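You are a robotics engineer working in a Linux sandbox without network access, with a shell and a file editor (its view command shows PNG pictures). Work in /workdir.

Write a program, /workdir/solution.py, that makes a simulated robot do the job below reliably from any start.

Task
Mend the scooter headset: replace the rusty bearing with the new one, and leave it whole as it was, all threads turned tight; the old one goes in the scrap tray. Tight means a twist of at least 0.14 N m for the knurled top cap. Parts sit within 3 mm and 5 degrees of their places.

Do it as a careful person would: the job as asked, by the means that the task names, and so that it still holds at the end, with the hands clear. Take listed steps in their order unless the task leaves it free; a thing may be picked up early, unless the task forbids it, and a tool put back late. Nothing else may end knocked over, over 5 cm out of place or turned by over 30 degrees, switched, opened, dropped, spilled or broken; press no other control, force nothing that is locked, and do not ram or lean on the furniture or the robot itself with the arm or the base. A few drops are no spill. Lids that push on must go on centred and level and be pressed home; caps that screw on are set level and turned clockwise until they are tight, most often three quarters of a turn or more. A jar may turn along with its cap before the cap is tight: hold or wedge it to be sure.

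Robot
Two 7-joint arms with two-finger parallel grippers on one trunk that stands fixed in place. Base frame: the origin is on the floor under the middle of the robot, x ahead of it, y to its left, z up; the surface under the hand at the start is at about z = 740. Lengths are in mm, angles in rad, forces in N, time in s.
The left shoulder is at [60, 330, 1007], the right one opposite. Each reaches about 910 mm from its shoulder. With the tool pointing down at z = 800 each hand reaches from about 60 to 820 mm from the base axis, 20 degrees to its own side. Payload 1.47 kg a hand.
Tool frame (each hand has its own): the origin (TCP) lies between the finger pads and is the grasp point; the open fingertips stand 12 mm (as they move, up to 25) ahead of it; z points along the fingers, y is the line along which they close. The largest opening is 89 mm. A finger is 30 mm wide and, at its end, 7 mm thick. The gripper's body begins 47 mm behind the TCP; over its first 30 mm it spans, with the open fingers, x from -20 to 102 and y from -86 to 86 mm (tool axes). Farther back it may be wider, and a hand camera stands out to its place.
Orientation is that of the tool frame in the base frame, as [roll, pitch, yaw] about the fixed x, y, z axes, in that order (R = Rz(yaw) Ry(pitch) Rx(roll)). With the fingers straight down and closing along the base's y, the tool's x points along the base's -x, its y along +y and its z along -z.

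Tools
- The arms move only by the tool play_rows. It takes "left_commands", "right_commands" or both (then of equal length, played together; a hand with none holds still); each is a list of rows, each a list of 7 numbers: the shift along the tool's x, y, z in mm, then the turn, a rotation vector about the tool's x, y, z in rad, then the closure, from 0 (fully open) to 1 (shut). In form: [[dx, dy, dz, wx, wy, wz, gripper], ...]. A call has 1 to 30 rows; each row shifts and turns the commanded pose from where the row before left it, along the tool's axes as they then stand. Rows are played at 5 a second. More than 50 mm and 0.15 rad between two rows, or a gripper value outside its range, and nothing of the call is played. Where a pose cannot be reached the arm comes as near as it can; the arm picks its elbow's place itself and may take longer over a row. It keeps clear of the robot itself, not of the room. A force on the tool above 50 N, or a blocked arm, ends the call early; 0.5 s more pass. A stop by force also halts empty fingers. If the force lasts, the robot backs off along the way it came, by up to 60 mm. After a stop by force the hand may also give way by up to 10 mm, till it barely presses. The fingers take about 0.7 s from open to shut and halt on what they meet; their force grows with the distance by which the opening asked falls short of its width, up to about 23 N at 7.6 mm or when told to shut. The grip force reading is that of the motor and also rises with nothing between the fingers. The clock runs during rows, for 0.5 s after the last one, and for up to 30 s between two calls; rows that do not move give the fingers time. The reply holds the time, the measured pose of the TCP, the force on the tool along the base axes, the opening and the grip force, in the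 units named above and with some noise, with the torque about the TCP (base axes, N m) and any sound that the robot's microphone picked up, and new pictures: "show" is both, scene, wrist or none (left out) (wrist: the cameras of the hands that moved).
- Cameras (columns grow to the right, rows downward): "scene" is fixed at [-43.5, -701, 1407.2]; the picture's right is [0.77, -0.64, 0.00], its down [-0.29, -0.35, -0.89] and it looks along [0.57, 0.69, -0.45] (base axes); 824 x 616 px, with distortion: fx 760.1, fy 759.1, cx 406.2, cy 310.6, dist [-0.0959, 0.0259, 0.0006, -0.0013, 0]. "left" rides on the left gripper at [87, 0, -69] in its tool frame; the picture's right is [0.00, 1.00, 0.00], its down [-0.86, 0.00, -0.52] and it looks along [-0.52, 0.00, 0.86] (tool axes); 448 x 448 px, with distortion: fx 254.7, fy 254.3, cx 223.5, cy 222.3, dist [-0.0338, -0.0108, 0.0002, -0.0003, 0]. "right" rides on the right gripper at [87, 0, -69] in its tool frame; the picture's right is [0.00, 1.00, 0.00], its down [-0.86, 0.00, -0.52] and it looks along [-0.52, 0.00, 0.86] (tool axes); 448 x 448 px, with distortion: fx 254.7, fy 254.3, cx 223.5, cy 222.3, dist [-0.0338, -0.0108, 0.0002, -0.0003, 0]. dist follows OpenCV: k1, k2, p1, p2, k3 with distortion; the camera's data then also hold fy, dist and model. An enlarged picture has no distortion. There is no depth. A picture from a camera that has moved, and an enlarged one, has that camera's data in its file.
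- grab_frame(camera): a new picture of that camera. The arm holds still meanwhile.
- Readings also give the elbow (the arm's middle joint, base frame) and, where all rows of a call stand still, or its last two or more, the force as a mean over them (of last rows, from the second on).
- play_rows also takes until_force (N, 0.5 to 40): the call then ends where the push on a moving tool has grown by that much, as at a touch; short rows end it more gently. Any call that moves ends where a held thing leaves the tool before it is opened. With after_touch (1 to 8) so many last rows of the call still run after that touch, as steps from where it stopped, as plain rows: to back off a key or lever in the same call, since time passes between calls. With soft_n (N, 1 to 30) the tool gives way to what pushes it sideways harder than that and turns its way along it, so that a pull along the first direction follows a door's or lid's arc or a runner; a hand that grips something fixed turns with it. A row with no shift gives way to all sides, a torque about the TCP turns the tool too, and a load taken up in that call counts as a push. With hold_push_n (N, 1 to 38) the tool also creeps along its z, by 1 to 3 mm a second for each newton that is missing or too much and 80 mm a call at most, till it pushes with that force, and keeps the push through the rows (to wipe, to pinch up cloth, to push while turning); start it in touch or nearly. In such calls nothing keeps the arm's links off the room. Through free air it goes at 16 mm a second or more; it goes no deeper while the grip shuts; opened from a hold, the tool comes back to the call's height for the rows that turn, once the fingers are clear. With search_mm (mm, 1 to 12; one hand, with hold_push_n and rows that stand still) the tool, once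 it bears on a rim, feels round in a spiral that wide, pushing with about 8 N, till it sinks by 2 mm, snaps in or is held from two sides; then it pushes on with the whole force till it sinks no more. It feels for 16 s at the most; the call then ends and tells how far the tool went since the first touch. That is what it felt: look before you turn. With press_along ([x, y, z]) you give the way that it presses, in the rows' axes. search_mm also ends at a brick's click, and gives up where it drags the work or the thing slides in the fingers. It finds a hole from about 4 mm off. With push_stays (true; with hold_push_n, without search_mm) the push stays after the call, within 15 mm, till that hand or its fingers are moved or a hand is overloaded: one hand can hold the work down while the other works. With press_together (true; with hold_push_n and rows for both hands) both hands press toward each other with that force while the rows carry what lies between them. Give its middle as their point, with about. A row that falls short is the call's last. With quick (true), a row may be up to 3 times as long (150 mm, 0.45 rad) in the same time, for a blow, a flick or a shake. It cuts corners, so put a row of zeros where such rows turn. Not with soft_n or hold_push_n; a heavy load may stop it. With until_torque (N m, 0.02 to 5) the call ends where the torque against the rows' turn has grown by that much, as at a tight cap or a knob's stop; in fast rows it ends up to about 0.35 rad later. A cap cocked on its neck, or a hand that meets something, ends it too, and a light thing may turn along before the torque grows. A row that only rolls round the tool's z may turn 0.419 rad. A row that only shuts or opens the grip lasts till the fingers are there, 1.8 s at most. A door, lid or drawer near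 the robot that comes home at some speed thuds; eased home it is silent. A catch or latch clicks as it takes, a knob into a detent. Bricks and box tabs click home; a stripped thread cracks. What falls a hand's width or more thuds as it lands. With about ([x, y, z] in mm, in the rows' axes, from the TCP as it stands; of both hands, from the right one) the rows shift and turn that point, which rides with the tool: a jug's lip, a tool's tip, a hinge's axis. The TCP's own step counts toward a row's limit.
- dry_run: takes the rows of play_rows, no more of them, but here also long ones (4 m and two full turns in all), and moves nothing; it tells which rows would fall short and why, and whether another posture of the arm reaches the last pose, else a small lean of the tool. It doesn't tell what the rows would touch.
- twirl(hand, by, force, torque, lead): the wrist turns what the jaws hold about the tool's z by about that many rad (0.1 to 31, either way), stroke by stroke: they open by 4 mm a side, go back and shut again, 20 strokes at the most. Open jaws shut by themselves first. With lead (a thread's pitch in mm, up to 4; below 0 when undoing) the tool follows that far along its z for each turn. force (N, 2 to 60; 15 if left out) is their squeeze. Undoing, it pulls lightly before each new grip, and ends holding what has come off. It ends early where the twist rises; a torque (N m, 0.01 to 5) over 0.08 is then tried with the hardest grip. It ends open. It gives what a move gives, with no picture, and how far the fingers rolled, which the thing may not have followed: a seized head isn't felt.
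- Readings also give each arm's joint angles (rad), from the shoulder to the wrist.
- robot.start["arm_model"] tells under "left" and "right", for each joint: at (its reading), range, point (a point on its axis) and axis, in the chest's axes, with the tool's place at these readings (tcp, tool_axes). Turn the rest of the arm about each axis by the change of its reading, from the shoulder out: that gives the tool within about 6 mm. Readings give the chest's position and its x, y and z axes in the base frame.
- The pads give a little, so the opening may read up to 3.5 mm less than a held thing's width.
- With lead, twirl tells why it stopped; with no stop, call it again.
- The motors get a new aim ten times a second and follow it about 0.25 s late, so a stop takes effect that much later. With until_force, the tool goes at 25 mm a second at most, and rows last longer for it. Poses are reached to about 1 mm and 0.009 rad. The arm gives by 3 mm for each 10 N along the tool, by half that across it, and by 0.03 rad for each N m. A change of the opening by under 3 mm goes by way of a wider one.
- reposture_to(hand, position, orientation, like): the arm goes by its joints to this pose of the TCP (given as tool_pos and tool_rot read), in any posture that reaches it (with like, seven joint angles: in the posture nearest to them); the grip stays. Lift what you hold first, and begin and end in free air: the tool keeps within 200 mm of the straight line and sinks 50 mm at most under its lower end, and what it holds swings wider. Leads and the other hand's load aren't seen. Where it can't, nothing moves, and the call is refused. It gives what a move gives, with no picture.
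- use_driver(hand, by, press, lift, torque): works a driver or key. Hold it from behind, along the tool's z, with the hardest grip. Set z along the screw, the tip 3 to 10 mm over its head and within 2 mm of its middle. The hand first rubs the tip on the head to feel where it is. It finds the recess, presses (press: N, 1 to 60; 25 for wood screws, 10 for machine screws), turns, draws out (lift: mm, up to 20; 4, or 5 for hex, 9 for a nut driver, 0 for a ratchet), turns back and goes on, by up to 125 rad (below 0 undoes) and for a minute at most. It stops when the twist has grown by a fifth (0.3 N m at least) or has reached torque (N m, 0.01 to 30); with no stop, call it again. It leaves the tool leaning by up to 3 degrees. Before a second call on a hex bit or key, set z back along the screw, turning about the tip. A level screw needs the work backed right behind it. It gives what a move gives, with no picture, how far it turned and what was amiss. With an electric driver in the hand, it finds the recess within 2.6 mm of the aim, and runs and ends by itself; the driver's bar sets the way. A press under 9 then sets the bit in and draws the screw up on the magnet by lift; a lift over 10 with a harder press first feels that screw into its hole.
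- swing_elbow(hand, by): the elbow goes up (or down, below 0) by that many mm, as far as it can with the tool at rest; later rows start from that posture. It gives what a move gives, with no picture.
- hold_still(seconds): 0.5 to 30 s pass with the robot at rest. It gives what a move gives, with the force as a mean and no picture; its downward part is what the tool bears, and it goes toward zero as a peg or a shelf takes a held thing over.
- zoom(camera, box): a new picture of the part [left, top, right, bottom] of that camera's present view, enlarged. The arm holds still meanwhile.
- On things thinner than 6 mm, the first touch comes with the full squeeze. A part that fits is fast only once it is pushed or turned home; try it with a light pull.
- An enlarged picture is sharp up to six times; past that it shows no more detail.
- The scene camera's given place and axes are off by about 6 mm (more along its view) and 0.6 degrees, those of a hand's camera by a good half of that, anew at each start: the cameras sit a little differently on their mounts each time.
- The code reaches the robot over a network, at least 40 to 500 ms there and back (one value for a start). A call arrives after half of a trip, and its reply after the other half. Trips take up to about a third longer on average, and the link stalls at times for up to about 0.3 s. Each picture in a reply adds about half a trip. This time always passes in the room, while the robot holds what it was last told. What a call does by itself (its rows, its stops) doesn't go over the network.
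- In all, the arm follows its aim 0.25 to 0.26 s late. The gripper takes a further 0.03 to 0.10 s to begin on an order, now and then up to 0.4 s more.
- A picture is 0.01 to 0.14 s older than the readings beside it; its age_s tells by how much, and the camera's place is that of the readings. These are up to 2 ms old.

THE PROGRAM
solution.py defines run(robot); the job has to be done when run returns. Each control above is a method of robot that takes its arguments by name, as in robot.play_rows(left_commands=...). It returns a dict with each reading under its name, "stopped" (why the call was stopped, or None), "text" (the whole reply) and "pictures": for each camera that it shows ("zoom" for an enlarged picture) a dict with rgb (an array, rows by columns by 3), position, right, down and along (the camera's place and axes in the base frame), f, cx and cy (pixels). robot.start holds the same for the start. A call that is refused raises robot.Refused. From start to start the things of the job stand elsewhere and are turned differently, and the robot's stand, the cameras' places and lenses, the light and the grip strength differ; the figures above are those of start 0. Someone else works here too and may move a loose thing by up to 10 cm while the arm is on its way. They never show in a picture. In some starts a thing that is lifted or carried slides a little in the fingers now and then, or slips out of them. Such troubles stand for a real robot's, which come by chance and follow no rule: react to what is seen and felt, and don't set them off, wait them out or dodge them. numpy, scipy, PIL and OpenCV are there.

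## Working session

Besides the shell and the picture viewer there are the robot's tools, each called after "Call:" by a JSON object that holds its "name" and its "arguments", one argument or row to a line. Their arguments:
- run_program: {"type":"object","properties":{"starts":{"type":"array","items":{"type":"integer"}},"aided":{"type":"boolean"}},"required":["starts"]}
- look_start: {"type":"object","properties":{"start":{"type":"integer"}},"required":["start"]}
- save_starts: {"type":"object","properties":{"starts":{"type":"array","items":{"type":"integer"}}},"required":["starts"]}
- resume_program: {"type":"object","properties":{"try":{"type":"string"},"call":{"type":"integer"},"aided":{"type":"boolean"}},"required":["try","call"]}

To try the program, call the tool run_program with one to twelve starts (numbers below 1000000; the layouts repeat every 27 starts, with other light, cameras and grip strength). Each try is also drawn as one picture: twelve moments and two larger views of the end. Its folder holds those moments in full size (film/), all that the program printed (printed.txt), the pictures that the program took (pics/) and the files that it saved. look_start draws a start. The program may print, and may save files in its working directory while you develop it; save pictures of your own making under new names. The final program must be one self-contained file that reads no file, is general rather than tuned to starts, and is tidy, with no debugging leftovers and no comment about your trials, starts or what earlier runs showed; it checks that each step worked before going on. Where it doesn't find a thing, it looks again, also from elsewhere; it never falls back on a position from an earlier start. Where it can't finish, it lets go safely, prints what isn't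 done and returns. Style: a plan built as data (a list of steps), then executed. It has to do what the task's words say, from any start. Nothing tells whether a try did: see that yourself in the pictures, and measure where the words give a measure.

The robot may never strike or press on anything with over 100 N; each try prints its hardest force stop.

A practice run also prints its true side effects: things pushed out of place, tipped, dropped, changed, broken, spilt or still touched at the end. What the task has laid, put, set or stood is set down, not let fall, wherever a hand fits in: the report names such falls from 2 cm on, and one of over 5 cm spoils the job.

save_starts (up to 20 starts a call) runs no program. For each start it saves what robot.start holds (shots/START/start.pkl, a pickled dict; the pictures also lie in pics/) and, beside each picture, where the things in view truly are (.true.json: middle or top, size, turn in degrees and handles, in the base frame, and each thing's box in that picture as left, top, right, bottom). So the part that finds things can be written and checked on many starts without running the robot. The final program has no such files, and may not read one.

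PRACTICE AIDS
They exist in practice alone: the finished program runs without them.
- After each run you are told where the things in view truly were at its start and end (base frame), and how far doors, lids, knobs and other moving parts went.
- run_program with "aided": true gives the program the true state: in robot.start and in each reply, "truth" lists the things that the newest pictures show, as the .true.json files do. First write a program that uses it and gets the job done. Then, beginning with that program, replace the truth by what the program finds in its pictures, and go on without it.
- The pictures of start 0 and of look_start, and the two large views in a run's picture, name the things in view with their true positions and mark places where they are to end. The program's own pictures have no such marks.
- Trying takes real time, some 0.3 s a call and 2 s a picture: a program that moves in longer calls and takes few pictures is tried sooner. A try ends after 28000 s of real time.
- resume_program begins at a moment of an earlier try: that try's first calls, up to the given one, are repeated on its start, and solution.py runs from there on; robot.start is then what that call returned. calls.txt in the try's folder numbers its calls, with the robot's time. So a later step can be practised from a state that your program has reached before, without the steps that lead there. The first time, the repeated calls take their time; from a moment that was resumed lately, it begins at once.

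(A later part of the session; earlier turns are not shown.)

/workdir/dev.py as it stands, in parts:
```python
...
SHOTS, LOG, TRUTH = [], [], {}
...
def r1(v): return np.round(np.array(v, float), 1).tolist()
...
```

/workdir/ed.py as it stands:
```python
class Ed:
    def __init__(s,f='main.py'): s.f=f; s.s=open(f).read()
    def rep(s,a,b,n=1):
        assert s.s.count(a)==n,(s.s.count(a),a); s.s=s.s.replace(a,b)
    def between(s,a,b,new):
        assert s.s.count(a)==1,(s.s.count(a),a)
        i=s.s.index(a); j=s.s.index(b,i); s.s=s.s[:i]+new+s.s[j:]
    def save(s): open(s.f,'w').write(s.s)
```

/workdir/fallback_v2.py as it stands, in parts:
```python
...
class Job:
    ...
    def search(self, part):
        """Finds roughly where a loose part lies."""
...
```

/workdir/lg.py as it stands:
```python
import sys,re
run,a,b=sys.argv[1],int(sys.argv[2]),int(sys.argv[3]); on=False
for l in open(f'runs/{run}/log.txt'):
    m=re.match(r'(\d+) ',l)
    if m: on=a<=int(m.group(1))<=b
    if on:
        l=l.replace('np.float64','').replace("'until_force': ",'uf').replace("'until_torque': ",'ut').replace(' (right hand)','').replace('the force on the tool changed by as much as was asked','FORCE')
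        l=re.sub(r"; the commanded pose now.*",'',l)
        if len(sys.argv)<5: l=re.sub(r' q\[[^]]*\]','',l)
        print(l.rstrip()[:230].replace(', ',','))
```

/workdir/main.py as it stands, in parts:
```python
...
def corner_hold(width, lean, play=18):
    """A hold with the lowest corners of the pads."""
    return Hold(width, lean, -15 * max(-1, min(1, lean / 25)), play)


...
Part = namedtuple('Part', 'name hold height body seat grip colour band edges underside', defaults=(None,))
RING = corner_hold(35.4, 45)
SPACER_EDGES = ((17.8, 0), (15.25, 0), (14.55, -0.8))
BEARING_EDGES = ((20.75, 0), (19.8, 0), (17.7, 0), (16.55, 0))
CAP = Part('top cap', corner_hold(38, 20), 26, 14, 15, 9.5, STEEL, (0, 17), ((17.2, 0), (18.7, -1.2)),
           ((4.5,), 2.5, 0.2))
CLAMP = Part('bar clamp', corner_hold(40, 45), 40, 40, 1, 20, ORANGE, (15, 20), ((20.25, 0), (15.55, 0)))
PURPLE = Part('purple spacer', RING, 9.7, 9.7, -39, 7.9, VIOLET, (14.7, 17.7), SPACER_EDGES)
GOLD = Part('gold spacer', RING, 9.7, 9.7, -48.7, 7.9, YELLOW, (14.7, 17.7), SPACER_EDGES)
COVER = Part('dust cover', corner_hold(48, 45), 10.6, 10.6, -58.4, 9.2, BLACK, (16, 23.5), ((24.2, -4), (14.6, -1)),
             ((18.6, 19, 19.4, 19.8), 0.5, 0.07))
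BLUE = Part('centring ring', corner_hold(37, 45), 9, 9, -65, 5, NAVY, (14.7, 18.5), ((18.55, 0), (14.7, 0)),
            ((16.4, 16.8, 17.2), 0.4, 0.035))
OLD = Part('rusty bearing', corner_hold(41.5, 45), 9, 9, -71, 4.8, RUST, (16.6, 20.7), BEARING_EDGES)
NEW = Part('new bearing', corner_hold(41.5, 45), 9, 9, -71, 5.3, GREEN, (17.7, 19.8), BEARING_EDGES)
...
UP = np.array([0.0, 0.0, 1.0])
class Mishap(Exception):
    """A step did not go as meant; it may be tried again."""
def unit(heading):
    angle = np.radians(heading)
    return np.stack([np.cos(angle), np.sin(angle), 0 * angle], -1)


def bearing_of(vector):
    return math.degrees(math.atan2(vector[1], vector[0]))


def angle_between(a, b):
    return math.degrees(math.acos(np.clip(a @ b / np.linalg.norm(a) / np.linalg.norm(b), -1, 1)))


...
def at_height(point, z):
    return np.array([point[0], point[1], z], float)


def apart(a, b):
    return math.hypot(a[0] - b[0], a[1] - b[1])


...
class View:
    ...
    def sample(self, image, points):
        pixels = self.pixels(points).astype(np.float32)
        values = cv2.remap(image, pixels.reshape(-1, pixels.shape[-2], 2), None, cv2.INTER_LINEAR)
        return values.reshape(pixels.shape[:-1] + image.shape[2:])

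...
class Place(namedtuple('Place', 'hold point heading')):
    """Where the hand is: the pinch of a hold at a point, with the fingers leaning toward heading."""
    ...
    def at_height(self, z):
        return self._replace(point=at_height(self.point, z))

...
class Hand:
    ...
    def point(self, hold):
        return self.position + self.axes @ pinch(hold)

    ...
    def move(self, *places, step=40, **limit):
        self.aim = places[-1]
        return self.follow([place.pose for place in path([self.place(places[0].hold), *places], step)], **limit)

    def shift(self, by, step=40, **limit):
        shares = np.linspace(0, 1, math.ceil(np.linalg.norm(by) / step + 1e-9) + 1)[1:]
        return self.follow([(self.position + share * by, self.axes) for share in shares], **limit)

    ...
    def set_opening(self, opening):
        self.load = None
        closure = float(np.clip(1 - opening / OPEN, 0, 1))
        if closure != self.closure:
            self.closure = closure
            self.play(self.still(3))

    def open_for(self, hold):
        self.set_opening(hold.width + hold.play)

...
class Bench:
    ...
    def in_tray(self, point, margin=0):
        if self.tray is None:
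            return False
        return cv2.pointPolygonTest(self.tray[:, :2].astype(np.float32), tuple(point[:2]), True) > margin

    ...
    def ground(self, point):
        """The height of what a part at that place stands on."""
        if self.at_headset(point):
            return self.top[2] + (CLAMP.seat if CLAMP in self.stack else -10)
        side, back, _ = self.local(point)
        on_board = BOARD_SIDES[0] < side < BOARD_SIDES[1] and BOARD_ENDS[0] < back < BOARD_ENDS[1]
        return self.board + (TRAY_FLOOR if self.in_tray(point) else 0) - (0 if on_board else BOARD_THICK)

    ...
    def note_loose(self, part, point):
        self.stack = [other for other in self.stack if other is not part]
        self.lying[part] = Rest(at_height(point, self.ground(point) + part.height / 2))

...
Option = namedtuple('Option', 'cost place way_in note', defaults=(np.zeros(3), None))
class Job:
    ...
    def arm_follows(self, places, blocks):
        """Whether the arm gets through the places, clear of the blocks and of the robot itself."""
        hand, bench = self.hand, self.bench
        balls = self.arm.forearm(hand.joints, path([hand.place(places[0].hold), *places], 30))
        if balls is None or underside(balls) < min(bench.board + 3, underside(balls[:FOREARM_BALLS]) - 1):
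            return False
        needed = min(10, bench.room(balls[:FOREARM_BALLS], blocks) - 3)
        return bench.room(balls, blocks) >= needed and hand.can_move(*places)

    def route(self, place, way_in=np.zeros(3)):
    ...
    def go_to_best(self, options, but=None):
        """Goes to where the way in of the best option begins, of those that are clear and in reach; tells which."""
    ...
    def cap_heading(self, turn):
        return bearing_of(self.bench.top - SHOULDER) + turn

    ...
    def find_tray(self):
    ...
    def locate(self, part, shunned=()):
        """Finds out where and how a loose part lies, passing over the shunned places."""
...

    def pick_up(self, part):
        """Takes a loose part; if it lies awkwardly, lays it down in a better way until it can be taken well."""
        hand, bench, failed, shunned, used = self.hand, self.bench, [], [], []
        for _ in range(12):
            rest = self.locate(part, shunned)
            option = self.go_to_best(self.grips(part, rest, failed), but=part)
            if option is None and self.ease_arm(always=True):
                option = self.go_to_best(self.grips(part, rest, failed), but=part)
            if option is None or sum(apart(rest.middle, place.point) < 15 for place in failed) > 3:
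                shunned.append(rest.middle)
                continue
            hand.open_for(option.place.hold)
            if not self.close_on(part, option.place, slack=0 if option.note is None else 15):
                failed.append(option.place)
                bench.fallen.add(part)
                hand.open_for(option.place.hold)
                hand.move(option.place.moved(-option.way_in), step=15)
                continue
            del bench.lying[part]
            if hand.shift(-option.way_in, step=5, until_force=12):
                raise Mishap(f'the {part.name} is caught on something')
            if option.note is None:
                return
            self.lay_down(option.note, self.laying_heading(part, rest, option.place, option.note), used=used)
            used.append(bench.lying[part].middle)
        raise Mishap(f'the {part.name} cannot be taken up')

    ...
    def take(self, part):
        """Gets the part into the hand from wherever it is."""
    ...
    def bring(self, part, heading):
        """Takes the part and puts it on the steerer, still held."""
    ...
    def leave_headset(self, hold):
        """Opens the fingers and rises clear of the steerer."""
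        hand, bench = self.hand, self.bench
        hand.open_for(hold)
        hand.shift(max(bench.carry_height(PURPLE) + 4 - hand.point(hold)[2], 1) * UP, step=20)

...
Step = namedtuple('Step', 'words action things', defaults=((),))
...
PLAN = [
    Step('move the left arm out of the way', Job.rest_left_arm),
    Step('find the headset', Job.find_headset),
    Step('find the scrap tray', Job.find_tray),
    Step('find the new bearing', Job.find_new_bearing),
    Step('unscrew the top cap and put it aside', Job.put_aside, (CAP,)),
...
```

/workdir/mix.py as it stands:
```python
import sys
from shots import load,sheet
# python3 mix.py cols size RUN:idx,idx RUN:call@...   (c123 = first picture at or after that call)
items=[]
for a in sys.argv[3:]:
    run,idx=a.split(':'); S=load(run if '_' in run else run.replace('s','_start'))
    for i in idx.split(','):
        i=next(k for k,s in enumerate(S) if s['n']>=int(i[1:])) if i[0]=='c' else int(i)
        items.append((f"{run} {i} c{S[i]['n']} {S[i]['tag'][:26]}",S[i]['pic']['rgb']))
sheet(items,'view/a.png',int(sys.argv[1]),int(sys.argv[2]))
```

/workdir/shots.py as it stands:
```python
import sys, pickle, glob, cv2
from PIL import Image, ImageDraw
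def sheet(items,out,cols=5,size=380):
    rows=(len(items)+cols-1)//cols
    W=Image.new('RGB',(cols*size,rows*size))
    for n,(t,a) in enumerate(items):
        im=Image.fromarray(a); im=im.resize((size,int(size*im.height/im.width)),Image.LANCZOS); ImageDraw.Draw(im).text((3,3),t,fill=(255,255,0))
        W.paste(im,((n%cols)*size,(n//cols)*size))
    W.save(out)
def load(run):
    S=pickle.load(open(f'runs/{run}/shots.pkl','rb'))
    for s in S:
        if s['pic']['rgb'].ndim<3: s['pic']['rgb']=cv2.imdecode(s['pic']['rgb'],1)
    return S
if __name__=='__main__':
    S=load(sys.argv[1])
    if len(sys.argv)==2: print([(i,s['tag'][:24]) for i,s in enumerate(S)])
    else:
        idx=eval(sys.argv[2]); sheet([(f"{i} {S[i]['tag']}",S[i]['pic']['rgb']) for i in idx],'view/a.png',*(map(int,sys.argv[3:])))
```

```bash
cd /workdir; python3 lg.py 031_start317 268 300 | cut -c1-200; echo; python3 lg.py 031_start314 478 535 | cut -c1-200
```

```text
269 t501.3 go<pull_off:rusty 6  p[622.1,-41.5,1108.6] h89.9 w59.7 F[0.4,0.15,-0.05] T0.01
270 t506.4 close_on:rusty<pull_off:rusty 12 {uf7} p[624.2,-40.3,1010.4] h89.9 w59.7 F[0.05,0.03,0.3] T0.0
271 t507.6 close_on:rusty<pull_off:rusty 3  p[622.5,-39.6,1009.4] h90.0 w59.7 F[0.19,0.09,0.07] T-0.04
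272 t508.9 close_on:rusty<pull_off:rusty 3  p[621.8,-41.0,1009.4] h89.3 w59.7 F[-0.33,0.28,0.16] T-0.04
273 t510.2 close_on:rusty<pull_off:rusty 3  p[622.0,-41.0,1009.4] h89.9 w59.7 F[0.19,0.04,0.13] T0.01
274 t511.9 close_on:rusty<pull_off:rusty 3  p[622.3,-40.8,1010.2] h90.0 w41.3 F[-0.51,-1.03,1.57] T0.06
275 t516.8 lift_off:rusty<pull_off:rusty 21 {uf8} p[621.7,-40.2,1100.0] h90.0 w41.3 F[-0.07,-0.14,-0.13] T0.01
277 t520.0 go<scrap:rusty 15  p[576.4,130.3,976.1] h70.0 w0.0 F[0.1,-0.8,-4.1] T-0.02 ['heard: thud','stopped in row 12: the held thing left the tool; the commanded pose is now the measured one']
!!! the rusty bearing slipped in the fingers
278 t521.3 recover 3  p[577.8,130.0,982.4] h70.1 w0.0 F[-0.28,-0.49,-0.19] T0.02
279 t523.0 recover:rusty 3  p[577.7,130.0,982.3] h70.1 w59.4 F[-0.1,0.08,0.01] T0.01
280 t525.4 recover:rusty 9 {uf10} p[578.9,129.5,1012.1] h70.1 w59.4 F[-0.41,0.08,-0.24] T0.01
282 t528.8 go<look_at_headset:rusty 12  p[621.7,-90.8,1114.3] h89.9 w59.4 F[-0.14,-0.24,0.07] T-0.01
283 PIC 30 look_at_headset:rusty<note_loss:rusty
      fit_circles [621.67,-34.49,1057.02] d[-0.2,-0.2,-0.0] share 0.82
      fit_circles [621.67,-34.49,1057.02] d[-0.0,-0.0,-0.0] share 0.82
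      spots rusty bearing
284 t530.8 locate:rusty<scrap:rusty 3  p[621.8,-90.7,1114.3] h89.9 w88.8 F[-0.16,0.22,0.21] T0.01
286 t535.3 go<inspect 17  p[579.5,138.4,825.6] h60.1 w88.8 F[0.13,0.24,-0.1] T-0.01
      option (25,[88.8,45.0,-15.0,0.0],[579.9,135.7,805.0],60,[0.0,0.0,0.0],None) cpu 0.1
287 PIC 31 inspect<locate:rusty
      spots rusty bearing [563.9,105.7,765.0]
      fit_circles [563.92,105.37,765.7] d[0.0,-0.3,0.7] share 0.61
      make_out rusty bearing [563.8,105.2,760.5] axis[0.0,0.0,1.0] lugsFalse sure True
289 t541.6 go<inspect 24  p[564.6,104.1,824.9] h-0.3 w88.8 F[0.2,0.08,-0.19] T-0.04
      option (43,[88.8,45.0,-15.0,0.0],[563.8,105.2,805.0],0,[0.0,0.0,0.0],None) cpu 0.2
290 PIC 32 inspect<locate:rusty
      spots rusty bearing [562.8,105.2,765.0]
      fit_circles [563.24,105.36,765.07] d[0.4,0.2,0.1] share 0.85
      make_out rusty bearing [563.2,105.4,760.5] axis[0.0,0.0,1.0] lugsFalse sure True
292 t547.5 go<find_tray 23  p[511.8,-99.5,1144.5] h90.0 w88.8 F[-0.07,-0.2,-0.04] T-0.03
293 PIC 33 find_tray<scrap:rusty
      tray_corners [580.9,134.8,777.0] [99.9,132.5]
295 t549.9 ease_arm<locate:new 6  p[512.0,-82.7,1193.7] h89.8 w88.8 F[-0.02,0.44,0.15] T0.02
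296 t552.5 ease_arm<locate:new reposture_to  p[511.5,-80.7,1195.1] h89.8 w88.8 F[-0.2,-0.2,-0.1] T-0.01
297 t553.5 ease_arm<locate:new 2  p[511.6,-80.8,1195.1] h89.7 w88.8 F[0.05,0.19,-0.04] T0.01
299 t558.3 go<inspect 19  p[461.2,119.6,820.6] h89.8 w88.8 F[0.49,0.05,-0.59] T0.04
      option (16,[88.8,45.0,-15.0,0.0],[461.8,116.0,801.0],90,[0.0,0.0,0.0],None) cpu 0.1
300 PIC 34 inspect<locate:new
      spots new bearing [462.8,115.0,761.0]
      fit_circles [462.07,115.1,771.11] d[-0.8,0.1,10.1] share 0.85
      make_out new bearing [462.1,115.1,766.5] axis[0.0,0.0,1.0] lugsFalse sure True

479 t822.5 go<pick_up:top 8  p[469.1,229.2,830.2] h89.9 w88.3 F[0.29,-0.04,-0.45] T-0.01
      option (0,[38.0,20.0,-12.0,18.0],[472.4,225.7,768.7],90,[-0.0,-0.0,-35.0],None) cpu 0.2
480 t824.1 pick_up:top<take:top 3  p[469.1,229.2,830.3] h89.9 w55.8 F[-0.02,-0.35,-0.14] T-0.01
481 t826.6 close_on:top<pick_up:top 6 {uf7} p[473.2,228.3,795.4] h89.9 w55.8 F[-0.2,-0.07,-0.18] T-0.01
482 t827.9 close_on:top<pick_up:top 3  p[472.1,228.8,795.4] h90.4 w55.8 F[0.04,0.25,-0.12] T0.0
483 t829.4 close_on:top<pick_up:top 3  p[472.0,228.8,795.5] h90.4 w37.5 F[-0.36,-0.25,0.55] T0.03
484 t832.1 pick_up:top<take:top 10 {uf12} p[472.1,228.1,829.9] h90.4 w37.5 F[-0.26,-0.04,-0.53] T0.02
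485 PIC 63 see_in_hand:top<take:top
      fit_circles [472.99,227.21,814.66] d[0.9,2.2,2.0] share 0.53
487 t835.5 go<bring:top 11  p[481.6,-31.5,827.8] h90.2 w37.5 F[0.06,-0.17,-0.63] T-0.02
489 t839.4 go<bring:top 15  p[622.4,-31.0,1114.1] h87.6 w37.5 F[0.31,0.14,-0.35] T0.01
490 t840.6 thread_on:top<bring:top 3  p[621.1,-32.6,1104.2] h88.0 w37.5 F[-0.07,0.21,-0.71] T0.0
491 PIC 64 see_in_hand:top<thread_on:top
      fit_circles [622.33,-34.11,1088.51] d[1.5,1.6,1.6] share 0.49
492 t842.3 thread_on:top<bring:top 3  p[621.0,-32.8,1102.0] h88.0 w37.5 F[-0.19,0.12,-0.6] T0.03
493 t843.6 thread_on:top<bring:top 3  p[621.2,-31.8,1102.0] h87.5 w37.5 F[0.01,0.16,-0.46] T0.01
494 t844.9 thread_on:top<bring:top 3  p[620.7,-32.5,1101.0] h87.8 w37.5 F[-0.32,0.03,-0.25] T-0.01
495 t846.2 thread_on:top<bring:top 3  p[620.6,-32.5,1101.8] h87.8 w37.5 F[-0.06,-0.1,-0.52] T-0.01
496 t847.9 thread_on:top<bring:top 8 {uf3.5} p[620.5,-32.2,1098.1] h88.0 w37.5 F[-1.1,0.8,-0.3] T-0.01 ["stopped in row 5: FORCE
497 t848.9 thread_on:top<bring:top 2  p[620.9,-32.6,1098.3] h88.0 w37.5 F[-0.12,1.67,0.27] T-0.03
498 t850.2 thread_on:top<bring:top 3  p[619.6,-33.3,1104.7] h87.5 w37.5 F[-0.2,0.28,-0.35] T0.02
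499 PIC 65 see_in_hand:top<thread_on:top
      fit_circles [620.67,-34.38,1089.56] d[1.2,2.1,2.1] share 0.52
500 t851.9 thread_on:top<bring:top 3  p[621.7,-32.6,1100.9] h88.0 w37.5 F[-0.03,0.0,-0.35] T0.01
501 t853.1 thread_on:top<bring:top 3  p[620.6,-32.3,1101.6] h88.0 w37.5 F[-0.05,0.15,-0.29] T0.01
502 t854.7 thread_on:top<bring:top 3  p[620.7,-32.1,1101.4] h87.4 w37.5 F[-0.02,-0.27,-0.2] T-0.02
503 t856.0 thread_on:top<bring:top 3  p[621.3,-32.9,1100.7] h87.9 w37.5 F[-0.13,0.12,-0.34] T0.0
504 t857.6 thread_on:top<bring:top 8 {uf3.5} p[621.2,-31.8,1098.0] h88.0 w37.5 F[0.2,1.3,0.0] T-0.03 ["stopped in row 4: FORCE
505 t858.7 thread_on:top<bring:top 2  p[620.8,-32.1,1098.2] h88.0 w37.5 F[0.23,1.57,0.33] T0.0
506 t859.9 thread_on:top<bring:top 3  p[620.0,-34.4,1103.4] h87.5 w37.5 F[-0.21,-0.14,-0.6] T-0.03
507 PIC 66 see_in_hand:top<thread_on:top
      fit_circles [621.41,-35.98,1088.16] d[1.6,1.6,2.0] share 0.49
508 t861.6 thread_on:top<bring:top 3  p[621.4,-31.4,1101.4] h88.0 w37.5 F[0.28,0.11,-0.47] T0.01
509 t862.9 thread_on:top<bring:top 3  p[621.7,-33.1,1101.0] h88.0 w37.5 F[0.09,0.02,-0.3] T0.0
510 t864.2 thread_on:top<bring:top 3  p[620.6,-32.4,1101.9] h87.4 w37.5 F[-0.01,-0.06,-0.52] T0.03
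511 t865.4 thread_on:top<bring:top 3  p[620.6,-32.4,1101.7] h87.9 w37.5 F[-0.07,-0.11,-0.3] T0.01
512 t867.2 thread_on:top<bring:top 9 {uf3.5} p[620.8,-31.8,1099.2] h88.0 w37.5 F[-0.3,0.1,-0.5] T0.0 ["stopped in row 5: FORCE
513 t868.3 thread_on:top<bring:top 2  p[621.0,-31.6,1097.6] h87.9 w37.5 F[0.05,0.02,-0.52] T0.02
!!! the top cap does not go on
514 t869.5 recover 3  p[621.0,-31.6,1097.5] h87.9 w37.5 F[0.2,-0.05,-0.16] T-0.01
515 t871.4 lift_off:top<recover:top 6 {uf8} p[622.2,-31.0,1112.3] h87.9 w37.5 F[0.08,-0.08,-0.31] T-0.02
517 t875.3 go<carry_down 15  p[481.7,-31.8,827.9] h90.4 w37.5 F[0.31,0.08,-0.58] T0.03
519 t877.8 go<lay_down:top 5  p[471.8,-30.1,830.3] h90.4 w37.5 F[-0.19,-0.09,-0.46] T0.03
      option (2,[38.0,20.0,-12.0,18.0],[472.0,-34.8,750.7],90,[-0.0,-0.0,-51.4],None) cpu 0.6
520 t881.3 lay_down:top<recover:top 20 {uf2.5} p[471.8,-31.3,795.5] h90.4 w37.5 F[0.4,0.1,-0.1] T0.01 ["stopped in row 14: FORCE
521 t882.3 lay_down:top<recover:top 2  p[471.8,-31.3,795.5] h90.4 w37.5 F[0.15,0.07,0.18] T-0.03
522 t884.0 lay_down:top<recover:top 3  p[471.8,-31.3,795.5] h90.4 w55.3 F[0.05,0.11,0.04] T-0.02
523 t885.9 lay_down:top<recover:top 6  p[471.1,-31.9,840.7] h90.4 w55.3 F[-0.04,0.31,-0.18] T0.01
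524 t887.5 locate:top<pick_up:top 3  p[471.3,-31.8,841.6] h90.4 w88.8 F[0.13,0.15,-0.29] T-0.02
526 t890.1 go<inspect 8  p[471.4,-32.7,836.7] h90.5 w88.8 F[0.09,0.1,0.01] T0.0
      option (16,[88.8,45.0,-15.0,0.0],[471.8,-34.3,818.2],90,[0.0,0.0,0.0],None) cpu 0.1
527 PIC 67 inspect<locate:top
      spots top cap [472.8,-35.3,778.2]
      fit_circles [473.18,-33.75,778.58] d[0.4,0.3,0.4] share 0.81
      make_out top cap [473.2,-33.8,771.2] axis[0.0,0.0,1.0] lugsFalse sure True
529 t893.2 go<pick_up:top 8  p[474.3,-30.3,831.1] h89.8 w88.8 F[0.0,0.33,0.06] T0.01
      option (0,[38.0,20.0,-12.0,18.0],[473.2,-33.8,768.7],90,[-0.0,-0.0,-35.0],None) cpu 0.4
530 t894.9 pick_up:top<take:top 3  p[474.3,-30.4,831.1] h89.8 w56.0 F[-0.22,0.15,0.03] T0.01
531 t897.4 close_on:top<pick_up:top 6 {uf7} p[472.8,-30.8,794.9] h89.9 w56.0 F[0.03,0.34,0.38] T-0.02
532 t898.7 close_on:top<pick_up:top 3  p[473.8,-31.1,795.0] h89.9 w56.0 F[-0.13,-0.09,-0.12] T0.0
533 t900.0 close_on:top<pick_up:top 3  p[472.5,-30.6,795.0] h90.4 w56.0 F[-0.1,-0.1,0.3] T0.0
534 t901.3 close_on:top<pick_up:top 3  p[473.5,-30.6,795.4] h89.8 w56.0 F[-0.12,0.23,-0.07] T0.04
535 t902.9 close_on:top<pick_up:top 3  p[473.1,-30.5,795.5] h89.8 w37.6 F[0.02,-0.01,0.26] T0.02
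```

```bash
cd /workdir; python3 mix.py 4 440 031s317:c278,c286,c290 031s314:c480,c490,c499,c506,c515
```

```text
(no output)
```

View /workdir/view/a.png

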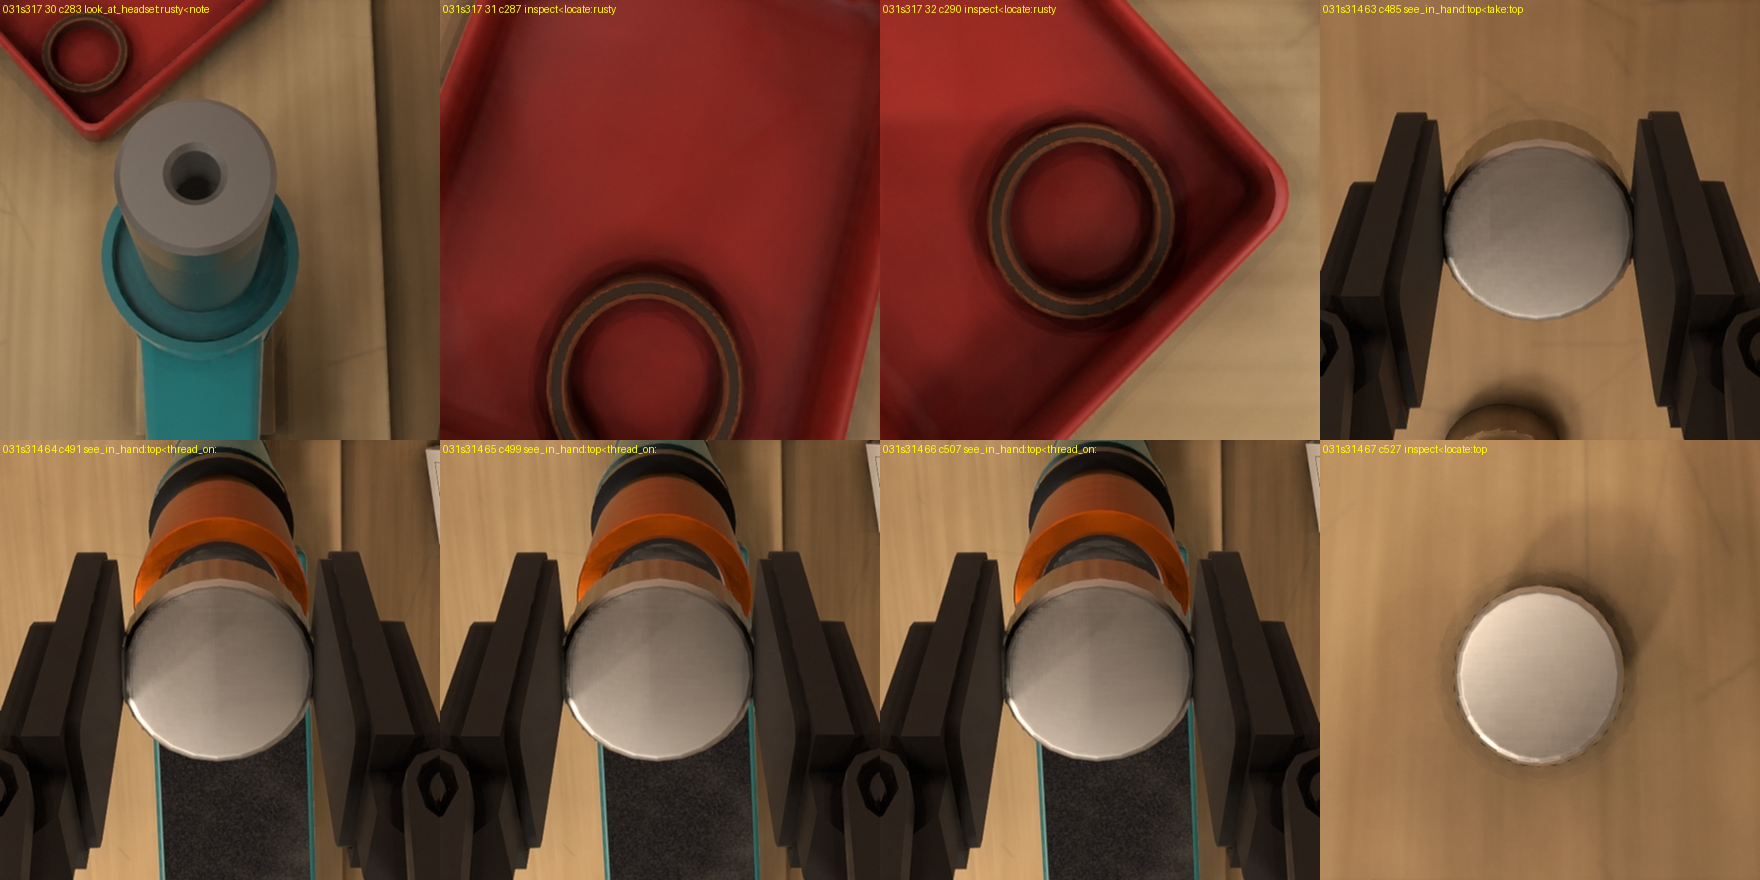

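```bash
cd /workdir; python3 - <<'EOF'
from ed import Ed
e=Ed()
e.rep('''RING = corner_hold(35.4, 45)
''','''RING = corner_hold(35.4, 45)
HOOK = corner_hold(2, 45, 0)          # the shut fingers, whose corner goes into a ring's bore
''')
e.rep('''    def pick_up(self, part):
        """Takes a loose part; if it lies awkwardly, lays it down in a better way until it can be taken well."""
        hand, bench, failed, shunned, used = self.hand, self.bench, [], [], []
        for _ in range(12):
            rest = self.locate(part, shunned)
''','''    def draw_from_wall(self, part, rest):
        """Draws a ring that lies flat by the tray's wall to the tray's middle; True if it tried to."""
        hand, bench = self.hand, self.bench
        by_wall = bench.in_tray(rest.middle) and not bench.in_tray(rest.middle, part.hold.width / 2 + 18)
        if not by_wall or part in (CAP, CLAMP) or abs(rest.axis[2]) < 0.9:
            return False
        bore = at_height(rest.middle, bench.ground(rest.middle) + 2.5)
        way = unit(bearing_of(bench.tray.mean(0) - bore))
        hand.open_for(HOOK)
        option = self.go_to_best((Option(40 * abs(way @ unit(heading)) + 0.3 * abs(heading - bench.front),
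                                         Place(HOOK, bore, heading), -45 * UP)
                                  for heading in range(-140, 215, 10)), but=part)
        if option is None:
            return False
        if not hand.move(option.place, step=10, until_force=5) or hand.point(HOOK)[2] < bore[2] + 2:
            hand.shift((apart(bore, bench.tray.mean(0)) + 7) * way, step=5, until_force=6)
            bench.note_loose(part, hand.point(HOOK) - 7 * way)
        hand.shift(45 * UP, step=15)
        return True

    def pick_up(self, part):
        """Takes a loose part; if it lies awkwardly, lays it down in a better way until it can be taken well."""
        hand, bench, failed, shunned, used = self.hand, self.bench, [], [], []
        for attempt in range(12):
            rest = self.locate(part, shunned)
            if attempt < 3 and self.draw_from_wall(part, rest):
                continue
''')
e.rep('''        hand, bench = self.hand, self.bench
        if part in bench.lying and bench.in_tray(self.locate(part).middle, 15):
            self.find_tray()
            if bench.in_tray(bench.lying[part].middle, 15):
                return
        self.take(part)
''','''        """Sets the part down in the middle of the tray."""
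        hand, bench = self.hand, self.bench
        self.take(part)
''')
e.save()
EOF
cat > scen_tray.py <<'EOF'

# ---- practice only: let rings fall into the tray, to exercise taking them out again
import random
NAMES = {CAP: 'knurled top cap', CLAMP: 'orange bar clamp', PURPLE: 'purple headset spacer', GOLD: 'gold headset spacer', COVER: 'black dust cover', BLUE: 'blue centring ring', OLD: 'rusty bearing', NEW: 'new bearing'}
DONE = set(); RND = []
_take = Job.take
def _take_and_drop(job, part):
    _take(job, part)
    hand, bench = job.hand, job.bench
    if not RND:
        RND.append(random.Random(repr(job.robot.start['right_joint angles']) + 'c')); RND.append({OLD, *RND[0].sample([PURPLE, GOLD, COVER, BLUE], 2)})
    if part in DONE or part not in RND[1]: return
    DONE.add(part); rnd = RND[0]; mid = bench.tray.mean(0)
    for _ in range(20):
        corner = bench.tray[rnd.randrange(4)]
        aim = at_height(mid + rnd.uniform(0.4, 0.62) * (corner - mid), bench.board + rnd.uniform(70, 170))
        if job.go_to_best(Option(abs(h - 90), Place(part.hold, aim, h)) for h in range(-60, 200, 30)): break
    hand.set_opening(hand.opening + 18); hand.lost = part
    msg = f'  DROP call {job.robot.n} {part.name}'; LOG.append(msg); print(msg)
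    raise Mishap('dropped')
Job.take = _take_and_drop
_locate = Job.locate
def _told(self, part, *a):
    TRUTH.pop(NAMES[part], None); n = self.robot.n
    try: rest = _locate(self, part, *a)
    except Mishap:
        print('    truth', TRUTH.get(NAMES[part], {}).get('centre')); raise
    t = TRUTH.get(NAMES[part]); b = self.bench
    wall = cv2.pointPolygonTest(b.tray[:, :2].astype(np.float32), tuple(rest.middle[:2]), True)
    msg = f"    locate {n}-{self.robot.n} {part.name} wall {wall:.0f} tilt {angle_between(rest.axis, UP):.0f}/{t and t['tilt']} sure {rest.sure}; miss {t and r1(rest.middle - t['centre'])}"
    LOG.append(msg)
    if not rest.sure or not t or apart(rest.middle, t['centre']) > 7 or wall > -25: print(msg[:170].replace(', ', ','))
    return rest
Job.locate = _told
def engage(job):
    if CAP not in job.bench.stack: job.bring(CAP, job.cap_heading(0))
    job.leave_headset(CAP.hold)
PLAN[-3:-1] = [Step('cap', engage)]
EOF
cat main.py dev.py scen_tray.py > solution.py
python3 - <<'EOF'
import glob,re,collections
C=collections.Counter()
for f in glob.glob('/workdir/runs/027*/log.txt')+glob.glob('/workdir/runs/031*/log.txt'):
    L=open(f).read().split('\n'); seq=[re.search(r'see_in_hand:(\w+)<thread_on',l).group(1) for l in L if 'PIC' in l and re.search(r'see_in_hand:(\w+)<thread_on',l)]
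    for k,v in collections.Counter(seq).items(): C[k,v]+=1
print(sorted(C.items()))
EOF
```

```text
[(('bar', 1), 21), (('bar', 2), 2), (('centring', 1), 23), (('dust', 1), 21), (('dust', 2), 2), (('gold', 1), 21), (('gold', 2), 2), (('new', 1), 23), (('purple', 1), 22), (('purple', 2), 1), (('top', 1), 21), (('top', 2), 1), (('top', 4), 1)]
```

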